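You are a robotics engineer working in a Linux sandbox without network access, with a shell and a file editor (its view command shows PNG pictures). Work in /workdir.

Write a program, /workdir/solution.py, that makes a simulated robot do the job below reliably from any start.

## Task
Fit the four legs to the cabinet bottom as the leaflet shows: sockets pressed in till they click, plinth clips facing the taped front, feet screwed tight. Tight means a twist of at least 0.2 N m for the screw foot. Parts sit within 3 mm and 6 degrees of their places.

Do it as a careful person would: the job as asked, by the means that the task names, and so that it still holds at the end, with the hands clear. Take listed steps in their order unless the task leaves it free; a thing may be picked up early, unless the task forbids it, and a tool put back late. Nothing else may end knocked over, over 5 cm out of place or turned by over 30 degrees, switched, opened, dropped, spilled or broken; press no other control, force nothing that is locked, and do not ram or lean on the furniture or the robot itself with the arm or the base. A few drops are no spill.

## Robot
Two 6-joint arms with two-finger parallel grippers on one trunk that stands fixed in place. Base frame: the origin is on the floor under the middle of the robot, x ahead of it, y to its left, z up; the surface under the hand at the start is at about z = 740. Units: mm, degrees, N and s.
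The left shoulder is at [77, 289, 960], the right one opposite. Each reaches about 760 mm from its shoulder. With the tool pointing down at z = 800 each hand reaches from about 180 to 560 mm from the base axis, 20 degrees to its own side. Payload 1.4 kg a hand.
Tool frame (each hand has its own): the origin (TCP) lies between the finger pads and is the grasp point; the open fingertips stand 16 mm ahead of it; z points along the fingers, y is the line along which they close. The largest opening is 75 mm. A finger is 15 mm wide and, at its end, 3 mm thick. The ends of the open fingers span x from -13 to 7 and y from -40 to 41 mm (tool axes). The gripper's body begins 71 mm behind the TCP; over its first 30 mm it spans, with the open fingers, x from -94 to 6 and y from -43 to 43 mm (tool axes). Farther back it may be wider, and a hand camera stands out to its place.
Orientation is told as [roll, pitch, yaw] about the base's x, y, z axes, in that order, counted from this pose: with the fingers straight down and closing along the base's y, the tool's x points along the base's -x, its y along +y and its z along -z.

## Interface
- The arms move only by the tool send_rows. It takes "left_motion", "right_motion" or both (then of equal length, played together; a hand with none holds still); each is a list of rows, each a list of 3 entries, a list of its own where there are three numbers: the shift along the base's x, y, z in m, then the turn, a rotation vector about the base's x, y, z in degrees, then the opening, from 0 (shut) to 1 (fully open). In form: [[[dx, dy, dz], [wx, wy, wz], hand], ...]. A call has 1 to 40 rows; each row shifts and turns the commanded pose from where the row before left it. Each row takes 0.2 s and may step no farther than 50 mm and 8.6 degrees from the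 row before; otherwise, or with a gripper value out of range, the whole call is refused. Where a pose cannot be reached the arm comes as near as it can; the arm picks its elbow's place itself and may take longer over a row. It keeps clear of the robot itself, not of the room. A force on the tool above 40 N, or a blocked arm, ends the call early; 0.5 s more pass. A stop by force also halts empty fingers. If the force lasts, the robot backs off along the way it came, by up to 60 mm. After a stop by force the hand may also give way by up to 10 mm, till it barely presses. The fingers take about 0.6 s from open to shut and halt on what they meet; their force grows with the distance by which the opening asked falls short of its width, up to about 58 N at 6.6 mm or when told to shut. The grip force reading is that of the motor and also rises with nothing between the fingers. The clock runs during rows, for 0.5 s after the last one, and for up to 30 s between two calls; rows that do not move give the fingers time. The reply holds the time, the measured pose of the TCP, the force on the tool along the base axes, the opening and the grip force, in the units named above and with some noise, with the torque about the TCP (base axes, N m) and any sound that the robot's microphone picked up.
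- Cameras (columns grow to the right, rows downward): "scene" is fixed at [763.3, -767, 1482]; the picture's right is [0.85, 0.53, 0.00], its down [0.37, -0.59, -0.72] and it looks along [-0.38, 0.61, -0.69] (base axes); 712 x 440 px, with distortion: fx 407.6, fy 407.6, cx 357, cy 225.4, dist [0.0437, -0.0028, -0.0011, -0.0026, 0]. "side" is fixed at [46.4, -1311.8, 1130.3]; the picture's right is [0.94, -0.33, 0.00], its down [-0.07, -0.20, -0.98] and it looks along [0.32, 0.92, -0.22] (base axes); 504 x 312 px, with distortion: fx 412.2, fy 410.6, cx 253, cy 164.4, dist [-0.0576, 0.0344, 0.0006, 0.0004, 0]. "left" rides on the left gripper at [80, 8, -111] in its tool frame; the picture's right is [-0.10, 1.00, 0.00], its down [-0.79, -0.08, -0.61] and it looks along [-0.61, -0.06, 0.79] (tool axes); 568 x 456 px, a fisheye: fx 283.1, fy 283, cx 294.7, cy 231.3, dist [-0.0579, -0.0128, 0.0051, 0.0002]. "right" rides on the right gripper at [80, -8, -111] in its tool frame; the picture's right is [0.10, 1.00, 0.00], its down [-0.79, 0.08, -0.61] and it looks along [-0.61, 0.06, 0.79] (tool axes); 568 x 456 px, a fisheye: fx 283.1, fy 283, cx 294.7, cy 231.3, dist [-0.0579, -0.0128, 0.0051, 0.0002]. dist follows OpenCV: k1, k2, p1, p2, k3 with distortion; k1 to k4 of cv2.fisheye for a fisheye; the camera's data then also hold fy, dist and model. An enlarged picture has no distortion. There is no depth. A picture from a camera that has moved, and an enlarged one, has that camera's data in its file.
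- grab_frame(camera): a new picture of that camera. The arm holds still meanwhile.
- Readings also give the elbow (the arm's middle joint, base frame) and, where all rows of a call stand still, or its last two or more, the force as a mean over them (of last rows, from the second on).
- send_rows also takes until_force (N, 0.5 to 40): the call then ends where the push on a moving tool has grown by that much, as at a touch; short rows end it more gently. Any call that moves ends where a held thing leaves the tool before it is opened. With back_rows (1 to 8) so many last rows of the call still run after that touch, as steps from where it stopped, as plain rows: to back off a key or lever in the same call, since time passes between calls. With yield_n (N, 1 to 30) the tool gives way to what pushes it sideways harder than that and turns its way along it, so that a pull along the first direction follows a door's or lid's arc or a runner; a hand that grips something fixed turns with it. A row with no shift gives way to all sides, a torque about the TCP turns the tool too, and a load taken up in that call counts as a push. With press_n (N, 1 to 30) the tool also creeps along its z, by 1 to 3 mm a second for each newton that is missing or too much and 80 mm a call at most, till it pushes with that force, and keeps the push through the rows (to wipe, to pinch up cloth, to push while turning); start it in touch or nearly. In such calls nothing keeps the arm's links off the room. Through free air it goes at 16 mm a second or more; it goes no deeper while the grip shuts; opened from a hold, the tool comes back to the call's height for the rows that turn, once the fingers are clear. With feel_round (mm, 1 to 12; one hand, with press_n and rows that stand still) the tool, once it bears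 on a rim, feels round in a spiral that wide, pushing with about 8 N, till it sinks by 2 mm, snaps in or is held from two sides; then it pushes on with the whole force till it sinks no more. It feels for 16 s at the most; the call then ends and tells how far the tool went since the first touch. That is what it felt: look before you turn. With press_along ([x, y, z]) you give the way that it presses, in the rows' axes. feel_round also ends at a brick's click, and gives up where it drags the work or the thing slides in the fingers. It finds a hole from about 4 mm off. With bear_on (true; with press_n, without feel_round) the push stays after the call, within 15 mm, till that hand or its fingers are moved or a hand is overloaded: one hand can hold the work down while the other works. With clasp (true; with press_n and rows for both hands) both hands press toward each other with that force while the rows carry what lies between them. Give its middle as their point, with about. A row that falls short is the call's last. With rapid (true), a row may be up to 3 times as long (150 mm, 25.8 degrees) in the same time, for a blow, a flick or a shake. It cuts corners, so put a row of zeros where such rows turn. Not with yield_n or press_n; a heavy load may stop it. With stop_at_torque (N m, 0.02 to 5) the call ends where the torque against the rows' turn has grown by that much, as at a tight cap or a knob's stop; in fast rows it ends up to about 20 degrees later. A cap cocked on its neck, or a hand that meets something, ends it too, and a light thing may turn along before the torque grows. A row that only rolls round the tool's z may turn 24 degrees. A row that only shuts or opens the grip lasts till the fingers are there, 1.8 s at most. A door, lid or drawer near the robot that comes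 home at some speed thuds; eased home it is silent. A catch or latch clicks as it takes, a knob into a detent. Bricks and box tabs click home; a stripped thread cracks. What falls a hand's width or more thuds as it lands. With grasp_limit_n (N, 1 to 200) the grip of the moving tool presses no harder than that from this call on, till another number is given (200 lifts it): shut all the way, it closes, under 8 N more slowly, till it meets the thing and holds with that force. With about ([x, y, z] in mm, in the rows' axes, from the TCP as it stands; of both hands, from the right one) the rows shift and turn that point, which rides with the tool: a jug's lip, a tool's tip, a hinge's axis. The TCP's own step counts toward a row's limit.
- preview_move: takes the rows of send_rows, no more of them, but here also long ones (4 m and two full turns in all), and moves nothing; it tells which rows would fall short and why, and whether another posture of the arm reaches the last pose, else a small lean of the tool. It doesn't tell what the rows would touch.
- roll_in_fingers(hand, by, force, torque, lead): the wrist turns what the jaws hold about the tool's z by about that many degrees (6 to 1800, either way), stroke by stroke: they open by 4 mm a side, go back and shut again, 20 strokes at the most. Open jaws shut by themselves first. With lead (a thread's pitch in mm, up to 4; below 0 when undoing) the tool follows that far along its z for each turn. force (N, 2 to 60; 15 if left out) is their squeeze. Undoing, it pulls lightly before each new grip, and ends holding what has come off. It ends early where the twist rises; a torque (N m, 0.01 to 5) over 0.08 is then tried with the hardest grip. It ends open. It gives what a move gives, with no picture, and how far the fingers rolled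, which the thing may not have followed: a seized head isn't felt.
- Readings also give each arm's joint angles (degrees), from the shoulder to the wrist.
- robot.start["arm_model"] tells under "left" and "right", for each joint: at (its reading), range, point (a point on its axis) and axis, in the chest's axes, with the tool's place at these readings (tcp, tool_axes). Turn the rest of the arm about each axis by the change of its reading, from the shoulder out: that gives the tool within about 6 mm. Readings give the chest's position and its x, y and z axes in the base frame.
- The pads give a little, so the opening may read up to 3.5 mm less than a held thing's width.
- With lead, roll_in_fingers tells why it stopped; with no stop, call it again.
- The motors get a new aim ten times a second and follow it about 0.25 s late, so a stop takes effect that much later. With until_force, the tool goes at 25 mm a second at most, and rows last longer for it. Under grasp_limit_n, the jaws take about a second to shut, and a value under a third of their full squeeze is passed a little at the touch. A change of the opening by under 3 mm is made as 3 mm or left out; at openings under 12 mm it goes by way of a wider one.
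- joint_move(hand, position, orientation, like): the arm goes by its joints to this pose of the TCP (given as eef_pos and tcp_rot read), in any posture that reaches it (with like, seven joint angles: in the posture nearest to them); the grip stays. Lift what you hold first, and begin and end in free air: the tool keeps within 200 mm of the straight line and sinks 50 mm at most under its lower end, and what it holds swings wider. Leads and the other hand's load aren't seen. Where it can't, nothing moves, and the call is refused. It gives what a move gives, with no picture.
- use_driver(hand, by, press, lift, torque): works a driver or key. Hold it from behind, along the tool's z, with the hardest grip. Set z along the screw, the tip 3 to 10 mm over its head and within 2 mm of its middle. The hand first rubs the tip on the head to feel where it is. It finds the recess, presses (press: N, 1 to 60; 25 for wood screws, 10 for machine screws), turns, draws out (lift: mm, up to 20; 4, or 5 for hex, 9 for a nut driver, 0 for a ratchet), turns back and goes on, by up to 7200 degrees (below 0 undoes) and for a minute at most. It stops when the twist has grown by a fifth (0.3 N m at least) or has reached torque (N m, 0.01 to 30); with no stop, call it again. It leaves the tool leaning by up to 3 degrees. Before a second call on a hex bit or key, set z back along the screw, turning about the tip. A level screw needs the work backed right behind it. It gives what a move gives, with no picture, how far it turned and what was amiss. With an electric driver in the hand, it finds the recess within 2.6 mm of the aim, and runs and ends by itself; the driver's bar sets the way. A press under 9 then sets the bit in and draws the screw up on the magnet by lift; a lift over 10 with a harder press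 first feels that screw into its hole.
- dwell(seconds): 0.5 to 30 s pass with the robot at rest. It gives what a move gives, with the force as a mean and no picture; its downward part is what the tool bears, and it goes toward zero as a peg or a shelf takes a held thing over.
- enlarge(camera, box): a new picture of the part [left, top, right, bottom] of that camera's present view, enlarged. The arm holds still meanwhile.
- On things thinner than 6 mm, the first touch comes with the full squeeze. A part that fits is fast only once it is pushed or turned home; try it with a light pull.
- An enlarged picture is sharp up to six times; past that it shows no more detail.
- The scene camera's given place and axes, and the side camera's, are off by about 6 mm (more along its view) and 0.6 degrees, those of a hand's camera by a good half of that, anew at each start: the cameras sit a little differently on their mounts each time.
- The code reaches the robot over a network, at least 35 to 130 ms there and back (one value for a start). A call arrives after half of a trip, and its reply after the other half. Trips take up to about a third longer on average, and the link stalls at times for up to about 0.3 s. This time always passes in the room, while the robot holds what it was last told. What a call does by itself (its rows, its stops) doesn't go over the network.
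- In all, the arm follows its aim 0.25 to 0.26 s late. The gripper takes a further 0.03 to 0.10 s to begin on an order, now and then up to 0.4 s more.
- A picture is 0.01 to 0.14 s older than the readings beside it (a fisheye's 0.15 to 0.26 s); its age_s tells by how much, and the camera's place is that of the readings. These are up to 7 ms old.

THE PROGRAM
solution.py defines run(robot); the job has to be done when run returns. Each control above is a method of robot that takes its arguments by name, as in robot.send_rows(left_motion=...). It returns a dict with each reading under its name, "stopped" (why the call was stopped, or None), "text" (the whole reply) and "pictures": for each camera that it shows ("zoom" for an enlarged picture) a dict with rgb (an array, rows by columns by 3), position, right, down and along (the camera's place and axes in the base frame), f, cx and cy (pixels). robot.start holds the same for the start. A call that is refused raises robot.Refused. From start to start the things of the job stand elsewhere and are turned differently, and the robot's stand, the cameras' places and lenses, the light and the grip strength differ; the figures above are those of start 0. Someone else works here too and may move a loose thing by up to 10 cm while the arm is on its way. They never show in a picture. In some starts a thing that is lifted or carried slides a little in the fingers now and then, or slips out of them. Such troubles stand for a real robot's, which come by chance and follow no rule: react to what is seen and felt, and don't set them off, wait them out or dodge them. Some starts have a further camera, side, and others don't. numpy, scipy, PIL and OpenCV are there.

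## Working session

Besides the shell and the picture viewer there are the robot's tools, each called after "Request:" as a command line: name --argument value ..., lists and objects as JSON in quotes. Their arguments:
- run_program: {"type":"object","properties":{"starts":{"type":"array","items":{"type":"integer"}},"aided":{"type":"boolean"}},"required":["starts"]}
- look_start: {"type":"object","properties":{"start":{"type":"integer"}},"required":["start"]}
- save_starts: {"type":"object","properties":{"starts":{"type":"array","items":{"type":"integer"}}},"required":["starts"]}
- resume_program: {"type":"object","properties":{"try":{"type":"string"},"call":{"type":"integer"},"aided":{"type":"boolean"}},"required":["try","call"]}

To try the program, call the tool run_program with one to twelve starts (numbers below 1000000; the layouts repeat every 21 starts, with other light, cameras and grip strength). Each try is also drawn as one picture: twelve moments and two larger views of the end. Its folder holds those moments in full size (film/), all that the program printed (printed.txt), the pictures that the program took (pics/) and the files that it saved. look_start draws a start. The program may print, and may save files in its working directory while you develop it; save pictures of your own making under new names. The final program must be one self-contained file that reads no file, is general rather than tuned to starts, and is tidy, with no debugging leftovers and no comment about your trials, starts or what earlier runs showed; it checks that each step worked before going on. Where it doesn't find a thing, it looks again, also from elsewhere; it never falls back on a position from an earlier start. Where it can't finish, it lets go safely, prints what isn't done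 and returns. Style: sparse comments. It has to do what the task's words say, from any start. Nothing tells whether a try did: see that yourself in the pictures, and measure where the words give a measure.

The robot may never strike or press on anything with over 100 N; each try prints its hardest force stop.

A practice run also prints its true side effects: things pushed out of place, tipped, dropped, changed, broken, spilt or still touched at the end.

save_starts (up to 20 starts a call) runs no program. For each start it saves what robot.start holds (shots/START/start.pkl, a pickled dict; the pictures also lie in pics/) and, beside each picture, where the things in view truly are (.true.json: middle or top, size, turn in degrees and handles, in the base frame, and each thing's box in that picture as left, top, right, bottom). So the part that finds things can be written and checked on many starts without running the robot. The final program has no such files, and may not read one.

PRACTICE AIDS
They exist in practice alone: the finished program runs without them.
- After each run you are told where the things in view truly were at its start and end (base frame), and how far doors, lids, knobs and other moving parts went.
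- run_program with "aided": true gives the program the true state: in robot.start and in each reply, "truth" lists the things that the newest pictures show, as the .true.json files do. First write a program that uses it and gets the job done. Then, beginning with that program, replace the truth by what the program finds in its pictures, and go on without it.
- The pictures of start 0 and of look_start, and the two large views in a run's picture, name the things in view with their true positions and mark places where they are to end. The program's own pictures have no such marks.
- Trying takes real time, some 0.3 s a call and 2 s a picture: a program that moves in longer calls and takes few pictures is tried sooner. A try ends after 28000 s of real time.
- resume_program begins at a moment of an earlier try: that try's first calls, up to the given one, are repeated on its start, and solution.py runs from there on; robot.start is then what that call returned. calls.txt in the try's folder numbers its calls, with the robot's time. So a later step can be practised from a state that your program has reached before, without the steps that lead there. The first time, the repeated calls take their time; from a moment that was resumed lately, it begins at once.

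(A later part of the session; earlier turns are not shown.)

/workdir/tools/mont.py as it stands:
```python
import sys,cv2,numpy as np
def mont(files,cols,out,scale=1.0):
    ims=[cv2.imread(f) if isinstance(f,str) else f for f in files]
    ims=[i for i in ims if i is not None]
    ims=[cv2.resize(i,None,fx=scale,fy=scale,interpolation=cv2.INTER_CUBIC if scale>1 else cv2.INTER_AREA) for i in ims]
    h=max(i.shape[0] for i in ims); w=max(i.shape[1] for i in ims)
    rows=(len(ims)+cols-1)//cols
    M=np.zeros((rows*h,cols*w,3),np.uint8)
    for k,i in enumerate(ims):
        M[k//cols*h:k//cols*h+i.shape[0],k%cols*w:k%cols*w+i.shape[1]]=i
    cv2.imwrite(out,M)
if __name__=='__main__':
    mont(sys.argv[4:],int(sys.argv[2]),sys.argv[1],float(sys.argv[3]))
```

```bash
cd /workdir && cat src/e_find.py; cat src/trace.py; cat /tmp/a1.py; cat tools/ed.py
```

```text
# ---------------------------------------------------------------- finding the parts

class Kind:
    """A sort of part: its shape, how many turns about z look alike (0: all), and the ways it can rest."""

    def __init__(self, name, shape, count, fold, sure, rests):
        self.name, self.shape, self.count, self.fold, self.sure = name, shape, count, fold, sure
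        self.rests = [self.resting(rot(EY * pitch * DEG) @ rot(EZ * spin * DEG)) for pitch, spin in rests]
        self.filling = shape.filling(4)
        self.hull = Shape()
        self.hull.solid(shape.corners)
        self.hull.done()

    def resting(self, R):
        corners = self.shape.corners @ R.T
        return frame((*-(R @ self.shape.centre)[:2], -corners[:, 2].min()), R)

    def yaws(self, rest, step):
        if abs(rest[2, 2]) < 0.99 or self.fold == 1:
            return np.arange(0, 360, step) * DEG
        return np.arange(0, 180, step) * DEG if self.fold == 2 else [0.0]


SOCKET = Kind('socket', socket_shape(), 4, 2, 0.78, [(0, 0), (23.3, 0), (180, 0), (104.5, 0), (112, 90)])
TUBE = Kind('tube', tube_shape(), 4, 6, 0.6, [(0, 0), (90, 0), (180, 0)])
CLIP = Kind('clip', clip_shape(), 2, 1, 0.66, [(0, 0), (90, 90), (90, -90), (90, 0)])
FOOT = Kind('foot', foot_shape(), 4, 0, 0.7, [(0, 0), (73.8, 0), (180, 0)])
KINDS = (SOCKET, TUBE, CLIP, FOOT)


class Part(Body):
    def __init__(self, kind, pose):
        super().__init__(kind.shape, pose)
        self.kind, self.home = kind, False

    def middle(self):
        return apply(self.pose, self.shape.centre)

    def corners(self):
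        return apply(self.pose, self.shape.corners)


def open_pixels(view):
    """Where the picture shows the scene, rather than the hand or the lens's rim."""
    mask = cv2.erode(np.uint8(view.rgb.max(2) > 5), np.ones((3, 3))) | 0
    rows, columns = np.indices(mask.shape)
    mask[np.hypot(columns - view.centre[0], rows - view.centre[1]) < 0.9 * view.focal[0]] = 1
    for body in view.riders:
        for piece in body.shape.pieces:
            points = np.linspace(piece[:, None], piece[None], 5).reshape(-1, 3)
            outline = cv2.convexHull(np.int32(view.pixels(apply(body.pose, points))))
            cv2.fillConvexPoly(mask, outline, 0)
            cv2.polylines(mask, [outline], True, 0, 5)
    return mask


class Carving:
    """How much each cell above a stretch of table shows in the colour of a part, in all views that have it."""

    CELL = 5.0
    COLOURS = ('black', 'grey', 'orange')

    def __init__(self, views, low, high):
        self.origin = np.array([*low, TABLE_Z + 3])
        axes = [np.arange(a, b, self.CELL, dtype=np.float32) for a, b in zip(self.origin, (*high, TABLE_Z + 125))]
        grid = np.stack(np.meshgrid(*axes, indexing='ij'), -1)
        sums = np.zeros((*grid.shape[:3], 5), np.float32)
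        for view in views:
            uv, seen = view.project(grid.reshape(len(grid), -1, 3))
            layers = np.stack([view.likeness(view.rgb, colour) for colour in self.COLOURS], -1)
            layers = np.dstack([layers, layers.max(2)]).astype(np.float32)
            weight = seen * view.colours(uv, np.float32(open_pixels(view)))
            sums += np.dstack([view.colours(uv, layers) * weight[..., None], weight]).reshape(sums.shape)
        solid = ramp(sums[..., 3] / (sums[..., 4] + 0.15), 0.55, 0.88) * ramp(sums[..., 4], 1.2, 2)
        self.cells = {colour: solid * ramp(sums[..., i] / (sums[..., 3] + 1e-3), 0.3, 0.65)
                      for i, colour in enumerate(self.COLOURS)}

    def guesses(self, kind):
        """Places where a part of this kind may lie, as (score, poses to try there)."""
        cells = self.cells[kind.shape.colour]
        padded = np.pad(cells, ((14, 14), (14, 14), (0, 8)))
        spots = np.argwhere(cv2.blur(cells[:, :, :9].sum(2), (5, 5))[::2, ::2] > 1) * 2
        around = np.stack(np.meshgrid(*[np.arange(-12, 13) * 6.0] * 2, np.arange(3, 110, 6.0)), -1).reshape(-1, 3)
        heights = (TABLE_Z, BOARD_Z, PANEL_Z)

        def mean(points, M):
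            steps = np.rint((apply(M, points) - self.origin * EZ) / self.CELL + (14, 14, 0)).astype(int).clip(0)
            index = np.ravel_multi_index(steps.T, padded.shape) + (spots @ np.array(padded.strides[:2]) // 4)[:, None]
            return padded.ravel()[index].mean(1)

        tables = []
        for rest in kind.rests:
            gap = kind.hull.distance(apply(inv(rest), around))
            inner, outer = apply(rest, kind.filling), around[(gap > 5) & (gap < 12)]
            inner, outer = inner[::len(inner) // 150 + 1], outer[::len(outer) // 150 + 1]
            tables.append(np.array([[mean(inner, M) - 0.6 * mean(outer, M) for M in (level(0, 0, z, yaw) for z in heights)]
                                    for yaw in kind.yaws(rest, 20)]))
        places, left = [], np.max([table.max((0, 1)) for table in tables], 0)
        while len(left) and left.max() > 0.3 and len(places) < kind.count + 6:
            near, options = np.linalg.norm(spots - spots[left.argmax()], axis=1) * self.CELL, []
            for rest, table in zip(kind.rests, tables):
                table, yaws = table * (near < 16), np.array(kind.yaws(rest, 20))
                for rank in range(4):
                    i, j, k = np.unravel_index(table.argmax(), table.shape)
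                    if table[i, j, k] > left.max() - 0.15:
                        pose = level(*(self.origin[:2] + spots[k] * self.CELL), heights[j], yaws[i]) @ rest
                        options.append((table[i, j, k] + 0.1 * (rest is kind.rests[0]) - 0.03 * rank, pose))
                    table[abs(wrap(yaws - yaws[i])) < 50 * DEG] = 0
            places.append((left.max(), [pose for _, pose in sorted(options, key=lambda option: -option[0])]))
            left[near < 35] = 0
        return places


def look_alikes(kind, pose):
    """Poses that a rough sighting can't tell from this one."""
    if kind is TUBE:
        ends = [np.eye(4), frame((0, 0, 96), rot(EX * np.pi))]
        return [pose @ end @ turn(EZ, spin * DEG) for end in ends for spin in (0, 20, 40)]
    if kind is SOCKET and abs(pose[2, 2]) > 0.5:
        return [pose @ turn(EZ, spin * DEG) for spin in (0, 60, 120)]
    return [pose]


def nearest_views(views, point, count=3):
    marks = point + np.r_[circle(30, 0, 4), [(0, 0, 0), (0, 0, 25)]]

    def worth(view):
        seen, away = view.project(marks)[1] & ~view.hidden(marks, ()), view.pose[:3, 3] - point
        return seen.mean() ** 2 * (0.5 + unit(away)[2]) / norm(away)

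    return sorted(views, key=worth)[-count:]


def best_fit(views, kind, poses, others, reach, enough=1.0):
    """Fits a part from each of these poses in turn, till one shows well enough; returns the best as (share, part)."""
    kept, results = [view.pose for view in views], []
    for pose in poses:
        part = Part(kind, pose)
        if reach > 4:
            fit(views, [part], {part: slack(reach, 6, 5, 25)}, others, reach, 2)
        loose = {view: slack(1, 1, 0.15, 0.15) for view in views if len(views) > 1}
        fit(views, [part], {part: slack_along(part.pose[:3, :3], (4, 4, 4), (5, 5, 12)), **loose}, others, 3, 0.6)
        results.append((*rate(views, part, others), part))
        for view, old in zip(views, kept):
            view.pose = old
        if results[-1][0] > enough:
            break
    share, _, part = max(results, key=lambda result: result[1])
    return share, part


def overlap(a, b):
    return (b.kind.hull.distance(apply(inv(b.pose) @ a.pose, a.kind.filling)) < 0).mean() > 0.15


def find_parts(views, low, high, wanted, known, others):
    """Parts on a stretch of table beside the known ones; wanted tells how many of each kind at most."""
    carving, found = Carving(views, low, high), []
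    places = sorted([(score, kind, poses) for kind in wanted if wanted[kind] > 0 for score, poses in carving.guesses(kind)],
                    key=lambda place: -place[0])

    def lacking(kind):
        return sum(part.kind is kind for part in found) < wanted[kind]

    def take(part, near):
        share, part = best_fit(near, part.kind, look_alikes(part.kind, part.pose), others + known + found, 3)
        if (lacking(part.kind) and share > 0.5 and TABLE_Z - 8 < part.corners()[:, 2].min() < PANEL_Z + 14
                and not any(overlap(part, other) for other in known + found)):
            found.append(part)

    for tries in (slice(0, 2), slice(0, 12)):
        doubtful = []
        for score, kind, poses in places:
            middle = Part(kind, poses[0]).middle()
            if lacking(kind) and not any(norm(middle - part.middle()) < 32 for part in known + found):
                near = nearest_views(views, middle)
                share, part = best_fit(near, kind, poses[tries if score > 0.5 else slice(1)], others + known + found, 10, kind.sure)
                if share > kind.sure:
                    take(part, near)
                elif share > 0.4:
                    doubtful.append((share, part, near))
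    for _, part, near in sorted(doubtful, key=lambda sighting: -sighting[0]):
        take(part, near)
    return found


class LeafletFinder:
    """Finds the lower edge of the leaflet, which stands beyond the panel, in the views that it is shown."""

    CELL = 4.0
    AHEAD, ASIDE = np.arange(100, 440, CELL), np.arange(-480, 480, CELL)

    def __init__(self, panel):
        self.facing = level(*panel.pose[:2, 3], TABLE_Z, wrap(yaw_of(panel.pose), np.pi / 2))
        self.grid = apply(self.facing, np.stack(np.broadcast_arrays(self.AHEAD, self.ASIDE[:, None], 0), -1))
        self.white = self.seen = 0

    def add(self, view):
        white = plan_view(view, 'white', self.grid)
        self.white, self.seen = self.white + np.nan_to_num(white), self.seen + np.isfinite(white)

    def nearest_pose(self):
        return self.facing @ level(175, 0, 0)

    def pose(self):
        """The middle of the edge, with x pointing away from the leaflet's face."""
        white = np.float32(self.white / (self.seen + 0.5))
        patch = np.stack(np.meshgrid(*[np.arange(-62, 63) * self.CELL] * 2), -1)
        best = (-np.inf, None)
        for yaw in np.arange(-36, 37, 1.5) * DEG:
            x, y = np.moveaxis(patch @ rot(EZ * yaw)[:2, :2], -1, 0)
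            strip = (abs(x) < 16) * np.where((x > 0) & (abs(y) < 210), 1, -1.0 * (abs(y) < 240))
            score = cv2.filter2D(white, -1, np.float32(strip), borderType=cv2.BORDER_CONSTANT) * (self.AHEAD > 165)
            row, column = np.unravel_index(score.argmax(), score.shape)
            if score[row, column] > best[0]:
                best = (score[row, column], self.facing @ level(self.AHEAD[column], self.ASIDE[row], 0, yaw))
        return best[1]


import pickle, time, os, traceback, builtins
np.set_printoptions(precision=1, suppress=True, linewidth=200)
T = dict(calls=0, t=0.0, share=0.0, view=None, job=None, truth={}, log=[], t0=time.time(), n=0, stop=None)
OUT = globals().get('OUT', '.')
_f = open(OUT + '/dev.txt', 'w')
def say(*a): builtins.print('%4d %4.0f' % (T['calls'], T['t']), *a, file=_f, flush=True)
def print(*a):
    say('>>>', *a)
    if not str(a[0]).split(' ')[1:2] == ['at']: builtins.print(*a)
def show(d): return np.round(np.r_[d[:3], d[3:] / DEG], 1)
def where(M): return '(%.1f %.1f %.1f y%.1f l%.1f)' % (*M[:3, 3], yaw_of(M) / DEG, lean_of(M) / DEG)
def hand(arm, M): return '%s(%.0f %.0f %.0f h%.0f t%.0f r%.0f room%.0f)' % (arm.name[0], *M[:3, 3], np.arctan2(-M[0, 1], M[1, 1]) / DEG, np.arctan2(-M[2, 0], -M[2, 2]) / DEG, np.arcsin(M[2, 1]) / DEG, arm.joints_for(M)[1])
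def forces(arm): r = arm.link.reply; return 'F%s T%.2f w%.1f' % (np.array(r[arm.name + '_ft_force']), r[arm.name + '_ft_torque'][2], arm.width())
def snap(tag, bodies, others=(), view=None):
    view = view or T['view']; scale = 1.4 if view.model == 'fisheye' else 1
    im = cv2.resize((255 * (view.raw[:, :, ::-1] / 255.) ** 0.7).astype(np.uint8), None, fx=scale, fy=scale, interpolation=cv2.INTER_CUBIC)
    for b in bodies:
        e = Edges(view, b, [o for o in list(bodies) + list(others) if o not in view.riders], 1)
        for u, o in zip(e.uv, e.outer) if e.count else ():
            x, y = np.rint((u + .5) * scale - .5).astype(int); im[max(y, 0):y + 2, max(x, 0):x + 2] = (0, 255, 0) if o else (255, 0, 255)
    cv2.putText(im, '%d %s' % (T['calls'], tag), (5, 20), 0, .7, (0, 0, 255), 2)
    cv2.imwrite(OUT + '/s%04d_%s.jpg' % (T['calls'], tag), im, [cv2.IMWRITE_JPEG_QUALITY, 85])
def truly(p):
    near = [t for t in T['truth'] if p.kind.name in t['name']]
    if not near: return ''
    t = min(near, key=lambda t: norm(np.array(t['centre']) - p.middle()))
    return 'TRUE d%s y%s t%s' % (np.array(t['centre']) - p.middle(), t['yaw'], t['tilt'])
def hook(owner, name, before=None, after=None):
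    raw = owner.__dict__[name]; static = isinstance(raw, staticmethod); f = raw.__func__ if static else raw
    def g(*a, **k):
        s = before(*a, **k) if before else None; r = None
        try:
            r = f(*a, **k); return r
        finally:
            try:
                if after: after(s, r, *a, **k)
            except Exception: say('TRACE', name, traceback.format_exc(limit=-1))
    setattr(owner, name, staticmethod(g) if static else g)
def _called(s, r, self, name, **k):
    T['calls'] += 1; r = r or {}; T['t'] = r.get('t', T['t'])
    if r.get('truth'): T['truth'] = r['truth'] if isinstance(r['truth'], list) else r['truth'].get('things', [])
    if r.get('stopped') or r.get('heard'): say('   !', r.get('stopped') and r['stopped'][:90], r.get('heard') or '')
    T['log'].append((T['calls'], name, k, {a: b for a, b in r.items() if a not in ('pictures', 'text')}))
def _calling(self, name, **k):
    if T.get('since') and T['t'] - T['since'] > T.get('patience', 400): T['since'] = None; print('OUT OF PATIENCE'); raise Enough
hook(Link, 'call', _calling, _called)
def _looked(s, r, self, *a):
    if r is None: return
    T['view'] = r
    if T['job'].bench.loose or T['job'].bench.fitted:
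        with open(OUT + '/views.pkl', 'ab') as f: pickle.dump(dict(call=T['calls'], arm=self.name, pose=r.pose, gain=self.gain, camera=self.camera, width=self.width(), load=self.load and (self.load.kind.name, self.load.pose), bench=benchdata(T['job'].bench), png=cv2.imencode('.png', r.raw)[1], cam=(r.focal, r.centre, r.model, r.dist)), f)
hook(Arm, 'look', None, _looked)
_rate, _fit = rate, fit
def rate(views, body, others=()):
    r = _rate(views, body, others); T['share'], T['rated'] = r[0], body; return r
def share(b, others=()): return '%.2f' % _rate([T['view']], b, others)[0]
def benchdata(B): return dict(panel=B.panel.pose, leaflet=B.leaflet, loose=[(p.kind.name, p.pose) for p in B.loose], fitted=[(k.name, l, p.pose, p.home) for (k, l), p in B.fitted.items()])
def keep(job):
    pickle.dump(dict(bench=benchdata(job.bench), start={k: v for k, v in T['start'].items()}, parked=[a.name for a in job.parked], arm=job.arm.name,
        arms={a.name: {k: getattr(a, k) for k in ('errors', 'gain', 'camera', 'sights', 'q', 'aim', 'command', 'heading', 'play', 'opening')} for a in job.arms}), open(OUT + '/state%04d.pkl' % T['calls'], 'wb'))
    pickle.dump(T['log'], open(OUT + '/log.pkl', 'wb'))
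class Enough(BaseException): pass
def _install(self, kind, leg):
    say('==', kind.name, leg, 'real %.0f' % (time.time() - T['t0'])); keep(self); T['n'] += 1; T['since'] = T['t']
    if T['stop'] and T['stop'](kind, leg): raise Enough
hook(Job, 'install', _install)
hook(Scout, 'calibrate', None, lambda s, r, self, arm, sc: say('calibrated', arm.name, len(arm.sights), arm.sights and '%.2f' % arm.misfit(), self.bench.panel and where(self.bench.panel.pose)))
hook(Scout, 'survey', None, lambda s, r, self, *a: say('survey', a, ' '.join('%s(%.0f %.0f l%.0f)' % (p.kind.name[0], *p.middle()[:2], lean_of(p.pose) / DEG) for p in self.bench.loose)))
hook(Scout, 'follow_panel', lambda self, arm: self.bench.panel.pose, lambda s, r, self, arm: (say('panel', show(offset(s, self.bench.panel.pose)), '%.2f' % T['share']), snap('panel', self.bench.bodies())))
hook(Job, 'choose', lambda *a: time.process_time(), lambda s, r, self, *a: r and say(' choose', where(r[0].pose), hand(r[1], r[0].pose @ r[2].pose), 'w%.0f' % r[2].width, 'cpu %.1f' % (time.process_time() - s)))
hook(Scout, 'sight_loose', lambda self, arm, p: p.pose, lambda s, r, self, arm, p: (say(' loose', show(offset(s, p.pose)), share(p, self.bench.bodies(p)), truly(p)), snap('loose', [p], self.bench.bodies(p))))
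hook(Job, 'reach_for', None, lambda s, r, self, p, g: say(' reach', r, show(offset(p.pose @ g.pose, self.arm.pose()))))
hook(Job, 'squeeze', None, lambda s, r, self: say(' squeeze', r, forces(self.arm)))
hook(Scout, 'sight_load', lambda arm, v: arm.held(), lambda s, r, arm, v: (say(' load', r, show(offset(s, arm.held())), share(arm.load), truly(Part(arm.load.kind, arm.pose() @ arm.held()))), snap('load', [arm.load])))
hook(Scout, 'sight_seat', None, lambda s, r, self, arm, leg, seat: T['rated'] is not arm.load and (say(' seat', r is not None and show(offset(seat, r)), '%.2f' % T['share'], show(offset(self.bench.panel.pose if arm.load.kind is SOCKET else self.bench.fitted[SOCKET if arm.load.kind is TUBE else TUBE, leg].pose, T['rated'].pose))), snap('load', [arm.load, T['rated']], [b for b in self.bench.parts() if norm(b.pose[:3, 3] - T['rated'].pose[:3, 3]) > 8])))
hook(Planner, 'destination', lambda *a: time.process_time(), lambda s, r, self, arm, g, leg: say(' dest', r and (r[1], r[2], where(r[0]), hand(arm, r[0] @ g.pose)), 'cpu %.1f' % (time.process_time() - s)))
hook(Planner, 'stroke', None, lambda s, r, self, seat, a: r and say(' stroke', hand(r[0], seat @ turn(EZ, r[2]) @ r[1].pose), 'span %.0f' % ((r[2] - r[3]) / DEG)))
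def _rel(job, seat): return show(offset(seat, job.arm.pose() @ job.arm.held()))
hook(Job, 'sink', lambda self, seat, *a: (T['calls'], _rel(self, seat)), lambda s, r, self, seat, *a: say(' sink', r, s[1], '->', self.arm.load and _rel(self, seat), 'calls', T['calls'] - s[0], forces(self.arm)))
hook(Job, 'press_in', None, lambda s, r, self: say(' press', r, self.arm.load and where(inv(self.bench.panel.pose) @ self.arm.pose() @ self.arm.held()), forces(self.arm)))
def _release(self):
    a = self.arm; say(' release', a.load and where(inv(self.bench.panel.pose) @ a.pose() @ a.held()), forces(a))
hook(Job, 'release', _release)
hook(Job, 'sight_fitted', None, lambda s, r, self, p, leg: (say(' fitted', show(offset(self.bench.seat_of(p, leg), p.pose)), share(p, self.bench.bodies(p)), truly(p)), snap('fitted', [p], self.bench.bodies(p))))
def _tighten(self, *a): T['turning'] = True
hook(Job, 'tighten', _tighten, lambda s, r, self, p, leg: (T.pop('turning'), say(' tight', p.home, '%.1f' % (p.pose[2, 3] - PANEL_Z - 82))))
hook(Arm, 'send', lambda self, *a, **k: (self.pose(), len(self.rows)), lambda s, r, self, *a, **k: T.get('turning') and self.opening == 0 and s[1] != 2 and say('   turn', s[1], show(offset(s[0], self.pose()))[[2, 5]], forces(self)))
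def restore(robot, path):
    D = pickle.load(open(path, 'rb')); K = {k.name: k for k in KINDS}; B = D['bench']
    class F: start = D['start']
    job = Job(F); job.link.robot, job.link.reply = robot, robot.start; T['start'] = D['start']; T['calls'] = int(path[-8:-4])
    for a in job.arms:
        for k, v in D['arms'][a.name].items(): k == 'lag' or setattr(a, k, v)
        if a.name in D['parked']: job.parked.add(a)
        if a.name == D['arm']: job.arm = a
    job.bench.panel, job.bench.leaflet, job.bench.loose = Body(PANEL, B['panel']), B['leaflet'], [Part(K[k], M) for k, M in B['loose']]
    for k, l, M, home in B['fitted']: p = job.bench.fitted[K[k], l] = Part(K[k], M); p.home = home
    job.leaflet_finder = LeafletFinder(job.bench.panel); job.prepare = lambda: None
    done = {key for key, p in job.bench.fitted.items() if p.home}; legs = job.legs; job.legs = lambda kind: [l for l in legs(kind) if (kind, l) not in done]
    return job
def traced(robot, state=None, stop=None):
    T['start'] = robot.start; T['stop'] = stop
    job = T['job'] = restore(robot, state) if state else Job(robot)
    for stage in (job.work, job.clear_away):
        try: stage()
        except (Trouble, np.linalg.LinAlgError) as trouble: print(f'Giving up: {trouble}.')
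        except Enough: pass
        except Exception: print(traceback.format_exc(limit=-4))
    job.report(); keep(job); say('END real %.0f' % (time.time() - T['t0']))
exec(open('/workdir/tools/dev.py').read())
src=open('src/trace.py').read()
exec(src[src.index('def show'):src.index('def forces')]); exec(src[src.index('def restore'):src.index('def traced')]); T={}
class R: pass
def boot(path):
    D=pickle.load(open(path,'rb')); R.start=D['start']; return restore(R,path)
def edit(p,*pairs):
    p='/workdir/'+p; s=open(p).read()
    for a,b in pairs:
        assert s.count(a)==1,(s.count(a),a); s=s.replace(a,b)
    open(p,'w').write(s)
def between(p,a,b,new):
    p='/workdir/'+p; s=open(p).read(); i=s.index(a); j=s.index(b,i+1); open(p,'w').write(s[:i]+new+s[j:])
```

```bash
cd /workdir && ls runs | tail -30; for s in runs/018_start*; do echo "== $s: $(tail -n 3 $s/printed.txt | tr '\n' '|' | cut -c1-200)"; grep -c . $s/dev.txt; grep '>>>' $s/dev.txt | cut -c1-120 | head -30; done
```

```text
008_start0
009_start0
010_start0
011_start0
012_start0
013_start0
014_start0
015_start0
016_start0
016_start13
016_start17
016_start19
016_start4
016_start7
017_start13
018_start21
018_start24
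018_start25
018_start27
018_start28
018_start29
018_start31
018_start34
018_start36
018_start38
018_start39
018_start40
019_start31
020_start31
021_start31
== runs/018_start21: OUT OF PATIENCE|Not done: foot at (-92, -104), foot at (92, -104), foot at (-92, 104), foot at (92, 104)|
238
 268  528 >>> clip at (92, -104): it is not where it was.
 304  597 >>> foot at (-92, -104): it lies differently in the fingers.
 320  634 >>> foot at (-92, -104): it is not on its leg.
 463  977 >>> OUT OF PATIENCE
 465  983 >>> Not done: foot at (-92, -104), foot at (92, -104), foot at (-92, 104), foot at (92, 104)
== runs/018_start24: All four legs are fitted.|
445
 186  367 >>> tube at (92, -104): the grasp missed.
 225  444 >>> tube at (-92, -104): it lies differently in the fingers.
 243  474 >>> clip at (92, -104): the grasp missed.
 250  496 >>> clip at (92, -104): the grasp missed.
 257  517 >>> clip at (92, -104): the grasp missed.
 264  539 >>> clip at (92, -104): the grasp missed.
 270  559 >>> clip at (92, -104): the grasp missed.
 497 1267 >>> foot at (-92, -104): the foot does not turn with the fingers.
 540 1420 >>> All four legs are fitted.
== runs/018_start25: All four legs are fitted.|
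370
 452 1234 >>> All four legs are fitted.
== runs/018_start27: All four legs are fitted.|
387
 376  925 >>> foot at (92, -104): it is not where it was.
 484 1294 >>> All four legs are fitted.
== runs/018_start28: All four legs are fitted.|
432
 529 1371 >>> All four legs are fitted.
== runs/018_start29: All four legs are fitted.|
415
 140  282 >>> tube at (92, -104): it lies differently in the fingers.
 184  370 >>> tube at (-92, -104): it lies differently in the fingers.
 251  502 >>> clip at (-92, -104): the grasp missed.
 257  514 >>> clip at (-92, -104): the grasp missed.
 263  526 >>> clip at (-92, -104): the grasp missed.
 368  819 >>> foot at (92, 104): the foot does not turn with the fingers.
 375  828 >>> foot at (92, 104): the foot does not turn with the fingers.
 504 1328 >>> All four legs are fitted.
== runs/018_start31: OUT OF PATIENCE|Not done: foot at (-92, -104), foot at (92, -104), foot at (-92, 104), foot at (92, 104)|
195
 288  558 >>> foot at (92, 104): it is not on its leg.
 402  786 >>> foot at (92, 104): the seat does not show where it was.
 417  808 >>> foot at (92, 104): it is not on its leg.
 460  899 >>> OUT OF PATIENCE
 461  902 >>> Not done: foot at (-92, -104), foot at (92, -104), foot at (-92, 104), foot at (92, 104)
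== runs/018_start34: All four legs are fitted.|
466
 109  215 >>> socket at (92, 104): it does not go in.
 120  236 >>> socket at (92, 104): it does not go in.
 127  253 >>> socket at (92, 104): it does not go in.
 186  371 >>> tube at (-92, 104): it lies differently in the fingers.
 292  554 >>> foot at (-92, 104): the grasp missed.
 510 1216 >>> foot at (92, -104): it slipped out of the fingers.
 572 1418 >>> All four legs are fitted.
== runs/018_start36: All four legs are fitted.|
434
 529 1335 >>> All four legs are fitted.
== runs/018_start38: All four legs are fitted.|
446
 542 1417 >>> All four legs are fitted.
== runs/018_start39: All four legs are fitted.|
434
 554 1390 >>> All four legs are fitted.
== runs/018_start40: OUT OF PATIENCE|Not done: clip at (92, -104), foot at (-92, -104), foot at (92, -104), foot at (-92, 104), foot at (92, 104)|
349
  82  166 >>> socket at (-92, 104): it lies differently in the fingers.
 232  457 >>> clip at (-92, -104): the grasp missed.
 238  468 >>> clip at (-92, -104): the grasp missed.
 244  480 >>> clip at (-92, -104): the grasp missed.
 250  492 >>> clip at (-92, -104): the grasp missed.
 256  503 >>> clip at (-92, -104): the grasp missed.
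 263  516 >>> clip at (-92, -104): the grasp missed.
 269  528 >>> clip at (-92, -104): the grasp missed.
 274  538 >>> clip at (-92, -104): the grasp missed.
 280  550 >>> clip at (-92, -104): the grasp missed.
 286  562 >>> clip at (-92, -104): the grasp missed.
 292  573 >>> clip at (-92, -104): the grasp missed.
 298  584 >>> clip at (-92, -104): the grasp missed.
 304  596 >>> clip at (-92, -104): the grasp missed.
 309  606 >>> clip at (-92, -104): the grasp missed.
 314  617 >>> clip at (-92, -104): the grasp missed.
 319  628 >>> clip at (-92, -104): the grasp missed.
 325  639 >>> clip at (-92, -104): the grasp missed.
 331  651 >>> clip at (-92, -104): the grasp missed.
 338  663 >>> clip at (-92, -104): the grasp missed.
 344  675 >>> clip at (-92, -104): the grasp missed.
 350  687 >>> clip at (-92, -104): the grasp missed.
 357  699 >>> clip at (-92, -104): the grasp missed.
 363  711 >>> clip at (-92, -104): the grasp missed.
 369  722 >>> clip at (-92, -104): the grasp missed.
 376  735 >>> clip at (-92, -104): the grasp missed.
 382  747 >>> clip at (-92, -104): the grasp missed.
 388  758 >>> clip at (-92, -104): the grasp missed.
 394  768 >>> clip at (-92, -104): the grasp missed.
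 401  781 >>> clip at (-92, -104): the grasp missed.
```

```bash
cd /workdir; cat tools/dev.py; cat tools/fake.py
```

```text
import sys,glob,json,pickle,time
sys.path.insert(0,'/workdir/tools')
from mont import mont
for _f in sorted(glob.glob('/workdir/src/[a-z]_*.py')): exec(compile(open(_f).read(),_f,'exec'))
np.set_printoptions(precision=2,suppress=True,linewidth=200)
def loadpic(f):
    p=json.load(open(f[:-4]+'.json')); p['rgb']=cv2.imread(f)[:,:,::-1].copy(); return p
def overlay(view,bodies,others=(),scale=1,gamma=0.7,crop=None):
    im=(255*(view.raw[:,:,::-1]/255.)**gamma).astype(np.uint8)
    im=cv2.resize(im,None,fx=scale,fy=scale,interpolation=cv2.INTER_CUBIC); alluv=[]
    for b in bodies:
        e=Edges(view,b,[o for o in list(bodies)+list(others) if o not in view.riders],1)
        if e.count:
            alluv.append(e.uv)
            for u,o in zip(e.uv,e.outer):
                x,y=np.rint((u+.5)*scale-.5).astype(int); im[max(y,0):y+2,max(x,0):x+2]=(0,255,0) if o else (255,0,255)
    if crop and alluv:
        u=np.vstack(alluv)*scale; c=(u.min(0)+u.max(0))/2; r=max((u.max(0)-u.min(0)).max()*.6,30)
        im=cv2.warpAffine(im,np.array([[crop/2/r,0,crop/2-c[0]*crop/2/r],[0,crop/2/r,crop/2-c[1]*crop/2/r]]),(crop,crop),flags=cv2.INTER_LINEAR)
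    return im
def truth(s):
    th={}
    for f in glob.glob(f'/workdir/shots/{s%21}/pics/*.true.json'):
        for t in json.load(open(f))['things']: th[(t['name'],tuple(t['centre']))]=t
    return list(th.values())
class Fake:
    def __init__(self,start): self.start=start
def offline(run):
    D=pickle.load(open(run+'/log.pkl','rb')); D.update(pickle.load(open(run+'/cal.pkl','rb'))); link=Link(Fake(D['start'])); arms={h:Arm(link,h) for h in HANDS}
    for h,a in arms.items():
        for k,v in D['arms'][h].items(): setattr(a,k,v)
    return D,link,arms
def thick(t,arm,w=75):
    p=dict(rgb=t['raw'],f=t['focal'][0],fy=t['focal'][1],cx=t['centre'][0],cy=t['centre'][1],model=t['model'],dist=t['dist'])
    back=inv(arm.camera)
    v=View(p,t['pose'],arm.gain,[Body(FINGERS[s],back@frame((0,s*w/2,0))) for s in(-1,1)]+[Body(PALM,back)]); v.reading,v.play=t['reading'],t['play']; return v
def truepanel(s):
    t=[t for t in truth(s) if 'panel' in t['name']][0]; return level(*t['centre'][:2],758,t['turn']*DEG if 'turn' in t else t['yaw']*DEG)
def views(d):
    out={}
    with open(d+'/views.pkl','rb') as f:
        try:
            while True: v=pickle.load(f); out[v['call']]=v
        except EOFError: return out
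KN={k.name:k for k in KINDS}
def unpack(v):
    """(view, bench, load)"""
    f,c,m,d=v['cam']; back=inv(v['camera']); load=v['load'] and Part(KN[v['load'][0]],v['load'][1])
    V=View(dict(rgb=cv2.imdecode(v['png'],1),f=f[0],fy=f[1],cx=c[0],cy=c[1],model=m,dist=d),v['pose'],v['gain'],[Body(FINGERS[s],back@frame((0,s*v['width']/2,0))) for s in(-1,1)]+[Body(PALM,back)]+([load] if load else []))
    b=v['bench']; B=Bench(); B.panel=Body(PANEL,b['panel']); B.leaflet=b['leaflet']; B.loose=[Part(KN[k],M) for k,M in b['loose']]
    for k,l,M,h in b['fitted']: p=B.fitted[KN[k],l]=Part(KN[k],M); p.home=h
    return V,B,load
def show(d): return np.round(np.r_[d[:3], d[3:] / DEG], 1)
"""A crude stand-in robot: ray-cast pictures, kinematic arms, floors under held parts."""
import os,sys,copy
os.environ.setdefault('OMP_NUM_THREADS','1'); os.environ.setdefault('OPENBLAS_NUM_THREADS','1')
exec(open('/workdir/tools/dev.py').read())
cv2.setNumThreads(1)
COL={'black':(34,34,36),'grey':(105,108,112),'orange':(230,110,25),'white':(235,235,235),None:(20,20,20)}
class Refused(Exception): pass
def cast(shape,eye,rays):
    t=rays@(shape.centre-eye); near=np.flatnonzero((np.linalg.norm(eye+rays*t[:,None]-shape.centre,axis=1)<shape.radius)&(t>-shape.radius))
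    T=np.full(len(near),1e9,np.float32); N=np.zeros((len(near),3),np.float32); R=rays[near].astype(np.float32)
    for a,b in zip(shape.firsts,shape.firsts[1:]+[len(shape.planes)]):
        P=shape.planes[a:b].astype(np.float32); s=R@P[:,:3].T+1e-9; tt=-(P[:,:3]@eye+P[:,3]).astype(np.float32)/s
        e=np.where(s<0,tt,-1e9); k=e.argmax(1); e=e.max(1); l=np.where(s>0,tt,1e9).min(1); hit=(e<l)&(e>1)&(e<T); T[hit]=e[hit]; N[hit]=P[k[hit],:3]
    return near,T,N
class FakeRobot:
    Refused=Refused
    def __init__(s,n,events=()):
        D,link,s.model=offline(f'runs/006_start{n}'); s.start=dict(D['start']); s.t=0; s.calls=0; s.pics=0; s.events=dict(events); s.lifts=0; s.warned={}
        s.panel=Body(PANEL,D['panel']); s.leaflet=pickle.load(open(f'runs/006_start{n}/leaflet.pkl','rb'))
        s.parts=[Part([k for k in KINDS if k.name==k0][0],M) for k0,M in pickle.load(open(f'runs/006_start{n}/parts.pkl','rb'))]
        for p in s.parts: p.leg=None; p.snapped=False; p.screw=0; p.ground=(p.middle(),p.corners()[:,2].min())
        s.A={}
        for h,a in s.model.items():
            a.cmd=a.now=a.reading(); a.w=75; a.part=None; a.tw=0; s.A[h]=a
            v=link.whole[h]; uv=np.stack(np.meshgrid(np.arange(568.),np.arange(456.)),-1).reshape(-1,1,2)
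            u=(uv[:,0]-v.centre)/v.focal; r=np.linalg.norm(u,axis=1); th=np.linspace(0,1.5,500); k=v.dist
            ang=np.interp(r,th*(1+th**2*(k[0]+th**2*(k[1]+th**2*(k[2]+th**2*k[3])))),th); a.rays=np.c_[unit(u)*np.sin(ang)[:,None],np.cos(ang)]; a.view=v
        s.rng=np.random.default_rng(1); s.heard=None
    def cam(s,a): return a.true_camera(a.now,a.play)
    def tool(s,a): return s.cam(a)@inv(a.camera)
    def reply(s,stopped=None):
        r=dict(stopped=stopped,text='',t=s.t); s.calls+=1
        if s.heard: r['heard']=s.heard; s.heard=None
        for h,a in s.A.items():
            r[h+'_eef_pos']=a.now[:3,3].round(1); r[h+'_tcp_rot']=Rotation.from_matrix(a.now[:3,:3]@TOOL_DOWN).as_euler('xyz',degrees=True).round(1)
            r[h+'_gripper_width']=a.w; r[h+'_ft_torque']=[0,0,a.tw]; r[h+'_ft_force']=[0,0,0]
        return r
    def render(s,a,rays,size):
        C=s.cam(a); eye=C[:3,3]; R=rays@C[:3,:3].T; T=np.where(R[:,2]<-.01,(TABLE_Z-eye[2])/np.minimum(R[:,2],-.01),1e5); rgb=np.tile(np.float32([185,140,90]),(len(R),1))
        L=inv(s.leaflet); e=apply(L,eye); r=R@L[:3,:3].T; t=(1.8*e[0]-e[2])/(r[:,2]-1.8*r[:,0]+1e-9); X=e+r*t[:,None]; hit=(t>0)&(t<T)&(abs(X[:,1])<210)&(X[:,2]<260); T[hit]=t[hit]; rgb[hit]=225
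        tool=s.tool(a)
        for b in [s.panel]+s.parts+[Body(FINGERS[k],tool@frame((0,k*a.w/2,0))) for k in(-1,1)]+[Body(PALM,tool)]:
            B=inv(b.pose); e=apply(B,eye); r=R@B[:3,:3].T; i,t,N=cast(b.shape,e,r); hit=t<T[i]; i,t,N=i[hit],t[hit],N[hit]; T[i]=t; N=N@b.pose[:3,:3].T
            c=np.float32(COL[b.shape.colour])*(0.68+0.4*(N@unit((.35,.25,.9))))[:,None]
            if b is s.panel:
                X=e+r[i]*t[:,None]; c[(abs(X[:,0])<50)&(abs(X[:,1]+132)<12)]=(235,225,40); c[np.hypot(abs(X[:,0])-92,abs(abs(X[:,1])-104)-16)<4]=(70,55,40)
            rgb[i]=c
        s.pics+=1; im=cv2.GaussianBlur(rgb.reshape(*size,3),(0,0),.7); return np.uint8((im+s.rng.normal(0,1.5,im.shape)).clip(0,255))
    def grab_frame(s,camera):
        a=s.A[camera]; r=s.reply(); r['pictures']={camera:dict(s.start['pictures'][camera],rgb=s.render(a,a.rays,(456,568)))}; return r
    def enlarge(s,camera,box):
        a=s.A[camera]; l,t,r,b=box; assert 0<=l<r<=568 and 0<=t<b<=456,box
        G=a.rays.reshape(456,568,3)[t:b+1,l:r+1].reshape(-1,3); u=G[:,:2]/G[:,2:]; f=400/np.ptp(u,axis=0).max(); c=200-f*(u.min(0)+u.max(0))/2
        uv=np.stack(np.meshgrid(np.arange(400.),np.arange(400.)),-1).reshape(-1,2)
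        return dict(stopped=None,text='',pictures={'zoom':dict(f=f,cx=c[0],cy=c[1],rgb=s.render(a,unit(np.c_[(uv-c)/f,np.ones(len(uv))]),(400,400)))})
    def warn(s,key,*m):
        if s.t-s.warned.get(key,-99)>8: print('  !! t%.0f'%s.t,key,*m)
        s.warned[key]=s.t
    def floor(s,p,push):
        """height of the origin at which p bears on something"""
        loc=inv(s.panel.pose)@p.pose; leg=min(LEGS,key=lambda l:norm(loc[:2,3]-l)); d=norm(loc[:2,3]-leg); k=p.kind; p.leg,was=None,p.leg
        below=[q.kind for q in s.parts if q.leg==leg and q is not p]
        if was and (push or p.pose[2,3]<PANEL_Z+SEAT_Z[k]+ENTRY[k]): leg,d,below=was,0,[SOCKET,TUBE]; loc[2,2]=1
        if d<12 and loc[2,2]>.98 and (k is SOCKET or (SOCKET if k is TUBE else TUBE) in below):
            z=PANEL_Z+SEAT_Z[k]; fits=was or d<{SOCKET:1.6,TUBE:2,CLIP:2.5,FOOT:3}[k] and (k not in(SOCKET,TUBE) or abs(wrap(yaw_of(loc),2*np.pi/k.fold))<4*DEG)
            if not fits or p.pose[2,3]>z+ENTRY[k] and not (was and push):
                if p.pose[2,3]<z+ENTRY[k]-.5: s.warn('misses',k.name,loc[:2,3]-leg,yaw_of(loc)/DEG)
                return z+ENTRY[k]
            p.leg=leg
            if k is SOCKET and push>19 and not p.snapped: p.snapped=True; s.heard='snap'
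            if k is FOOT: return z+max(0,15.5-PITCH*p.screw)
            return z+(max(3,7.8-.6*max(0,push-5)) if k is SOCKET and not p.snapped else 0)
        g=PANEL_Z if (abs(loc[:2,3])<(140,158)).all() else p.ground[1] if norm(p.middle()[:2]-p.ground[0][:2])<40 else TABLE_Z
        return p.pose[2,3]-p.corners()[:,2].min()+g
    def drop(s,p):
        f=s.floor(p,0); h=p.pose[2,3]-f
        if h>3: s.warn('drop',p.kind.name,'%.0f mm'%h)
        p.pose=raised(p.pose,-h)
        if p.leg: loc=inv(s.panel.pose)@p.pose; y=yaw_of(loc); p.pose=s.panel.pose@level(*p.leg,loc[2,3],y-wrap(y,2*np.pi/p.kind.fold) if p.kind in(SOCKET,TUBE) else y)
        else:
            def fitrest(r):
                up=p.pose[2,:3]; return abs(r[2,2]-up[2]) if is_round(p.kind) else norm(r[2,:3]-up)
            if min(map(fitrest,p.kind.rests))>.2: s.warn('unsteady',p.kind.name,p.pose[2,:3])
    def send_rows(s,left_motion=None,right_motion=None,until_force=None,stop_at_torque=None):
        h='left' if left_motion else 'right'; a=s.A[h]; rows=left_motion or right_motion; assert 1<=len(rows)<=40
        for d,w,g in rows:
            if norm(d)>.05 or norm(w)>8.6 or not 0<=g<=1: raise Refused('row')
        tw0=a.tw; stopped=None
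        for d,w,g in rows:
            s.t+=.2; a.cmd=nudge(a.cmd,np.r_[np.array(d)*1000,np.array(w)*DEG]); q,spare=a.chain.solve(a.cmd)
            if spare<-1 and not a.part or (q<a.chain.limits[:,0]-.01).any() or (q>a.chain.limits[:,1]+.01).any(): s.warn('reach',h,spare,q/DEG)
            F=np.zeros(6); p=a.part; old=a.now; want=q
            q=a.q+np.sign(q-a.q)*np.maximum(0,abs(q-a.q)-a.FRICTION-a.LOADED_FRICTION*abs(np.sin(q[1]))); a.tw=0
            if p is not None:
                point=a.held_[:3,3]; was=p.pose
                for it in range(6):
                    a.now=a.chain.forward(q); p.pose=s.tool(a)@a.held_; J=a.jacobian(q,point); J[:3]/=1000; Cm=J@np.diag(1/a.STIFFNESS)@J.T
                    seat=p.leg; e=np.zeros(6); e[2]=(s.floor(p,F[2])-p.pose[2,3])/1000; act=[2] if e[2]>0 or F[2]>0 else []
                    if p.leg: e[:2]=(apply(s.panel.pose,(*p.leg,0))-p.pose[:3,3])[:2]/1000; act+=[0,1,3,4]; e[3:5]=np.cross(p.pose[:3,2],EZ)[:2]
                    elif act: e[:2]=(was[:2,3]-p.pose[:2,3])/1000; e[3:5]=np.cross(p.pose[:3,2],was[:3,2])[:2]; act+=[0,1,3,4]
                    dy=wrap(yaw_of(was)-yaw_of(p.pose))
                    if p.leg and p.kind is FOOT and (PITCH*(p.screw+dy)>15.5 or F[5]>0): e[5]=p.screw+dy-15.5/PITCH; act+=[5]
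                    if act:
                        dF=np.zeros(6); dF[act]=np.linalg.solve(Cm[np.ix_(act,act)],e[act]); F+=dF; q=q+J.T@dF/a.STIFFNESS
                a.now=a.chain.forward(q); p.pose=s.tool(a)@a.held_
                if p.leg and p.kind is FOOT: p.screw=max(0,p.screw+wrap(yaw_of(was)-yaw_of(p.pose))); a.tw=F[5]; p.most=max(getattr(p,'most',0),F[5])
                if F[2]>40 or norm(F[:2])>12: s.warn('force',F)
                if not p.leg and p.pose[2,3]>was[2,3]+2 and p.pose[2,3]>860 and s.events.get(s.lifts)=='slip':
                    del s.events[s.lifts]; print('  ** slip'); a.part=None; p.pose=level(*p.middle()[:2],800,1.)@p.kind.rests[1]; s.drop(p); a.w=0; stopped='the thing left the tool'
                if not p.leg and p.pose[2,3]>860 and s.events.get(s.lifts)=='slide':
                    del s.events[s.lifts]; print('  ** slide'); a.held_=frame((0,0,3))@turn(EY,9*DEG)@a.held_
            a.now=a.chain.forward(q); a.track(q); tool=s.tool(a)
            if not a.part and g>0 and s.events.get(s.lifts)=='move':
                for p in s.parts:
                    if not p.leg and norm(p.middle()-tool[:3,3])<85 and s.lifts in s.events:
                        for _ in range(99):
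                            M=nudge(p.pose,np.r_[s.rng.uniform(-70,70,2),0,0,0,.6])
                            if norm(M[:2,3]-p.pose[:2,3])>45 and all(norm(M[:2,3]-o.pose[:2,3])>80 for o in s.parts if o is not p) and norm(M[:2,3]-s.panel.pose[:2,3])>230: p.pose=M; s.drop(p); break
                        del s.events[s.lifts]; print('  ** moved',p.kind.name)
            if s.events.get(s.lifts)=='panel' and a.part:
                del s.events[s.lifts]; ch=nudge(s.panel.pose,np.r_[-25,30,0,0,0,.1])@inv(s.panel.pose); print('  ** panel moved')
                for b in [s.panel]+[p for p in s.parts if p.leg]: b.pose=ch@b.pose
            if g*75>a.w+1:
                s.t+=.4; a.w=g*75
                if a.part: s.drop(a.part); a.part=None
            elif g*75<a.w-1 and not a.part:
                s.t+=.4; wide=a.w; a.w=g*75
                for p in s.parts:
                    X=apply(inv(tool)@p.pose,p.shape.points); m=(abs(X[:,0]+3)<12)&(X[:,2]>-25)&(X[:,2]<14)&(abs(X[:,1])<wide/2+1)
                    if m.any() and np.ptp(X[m,1])>a.w:
                        a.w=np.ptp(X[m,1])-1.3; a.part=p; a.held_=inv(tool)@p.pose
                        if not p.leg: a.held_[1,3]-=(X[m,1].max()+X[m,1].min())/2; s.lifts+=1
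            pts=apply(tool,hand_points(a.w+1.5))
            for b in s.parts+[s.panel]:
                if b is not a.part and norm(b.pose[:3,3]-tool[:3,3])<400:
                    if b.shape.distance(apply(inv(b.pose),pts)).min()<-.5: s.warn('hand hits '+(b.kind.name if b is not s.panel else 'panel'),tool[:3,3])
                    if a.part and not a.part.leg and b.shape.distance(apply(inv(b.pose)@a.part.pose,a.part.kind.filling)).min()<-1.5: s.warn('load hits '+(b.kind.name if b is not s.panel else 'panel'),tool[:3,3])
            X=apply(inv(s.leaflet),pts)
            if ((1.8*X[:,0]>X[:,2])&(abs(X[:,1])<210)).any(): s.warn('leaflet/table')
            o=s.A['left' if h=='right' else 'right']
            if norm(s.tool(o)[:3,3]-tool[:3,3])<200: s.warn('other arm')
            if stop_at_torque and a.tw-tw0>stop_at_torque: stopped='torque'
            if stopped: a.cmd=a.now; break
        s.t+=.6; return s.reply(stopped)
if __name__=='__main__':
    n=int(sys.argv[1]); ev=[(int(e.split(':')[0]),e.split(':')[1]) for e in sys.argv[2:] if ':' in e]; t0=time.time()
    R=FakeRobot(n,ev)
    if 'quick' in sys.argv:
        def prepare(self):
            B=self.bench; B.panel=Body(PANEL,R.panel.pose); B.leaflet=R.leaflet; B.loose=[Part(p.kind,p.pose) for p in R.parts]; self.leaflet_finder=LeafletFinder(B.panel)
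            for a in self.arms: m=R.model[a.name]; a.errors,a.camera=m.errors,m.camera
        Scout.prepare=prepare
    OUT='/tmp/fake%d'%n; os.system(f'rm -rf {OUT}; mkdir {OUT}'); exec(open('/workdir/src/trace.py').read())
    lim=[int(e[1:]) for e in sys.argv[2:] if e[0]=='n']
    traced(R,stop=lambda k,l: lim and T['n']>lim[0])
    for p in R.parts:
        loc=inv(R.panel.pose)@p.pose
        if not p.leg or abs(loc[2,3]-SEAT_Z[p.kind])>.5 or p.kind is CLIP and abs(yaw_of(loc))>3*DEG or p.kind is FOOT and not .4<p.most<.9: print('BAD',p.kind.name,p.leg,loc[:3,3],yaw_of(loc)/DEG,getattr(p,'most',0))
    print('END',n,'sim %.0f calls %d pics %d cpu %.0f'%(R.t,R.calls,R.pics,time.time()-t0))
```

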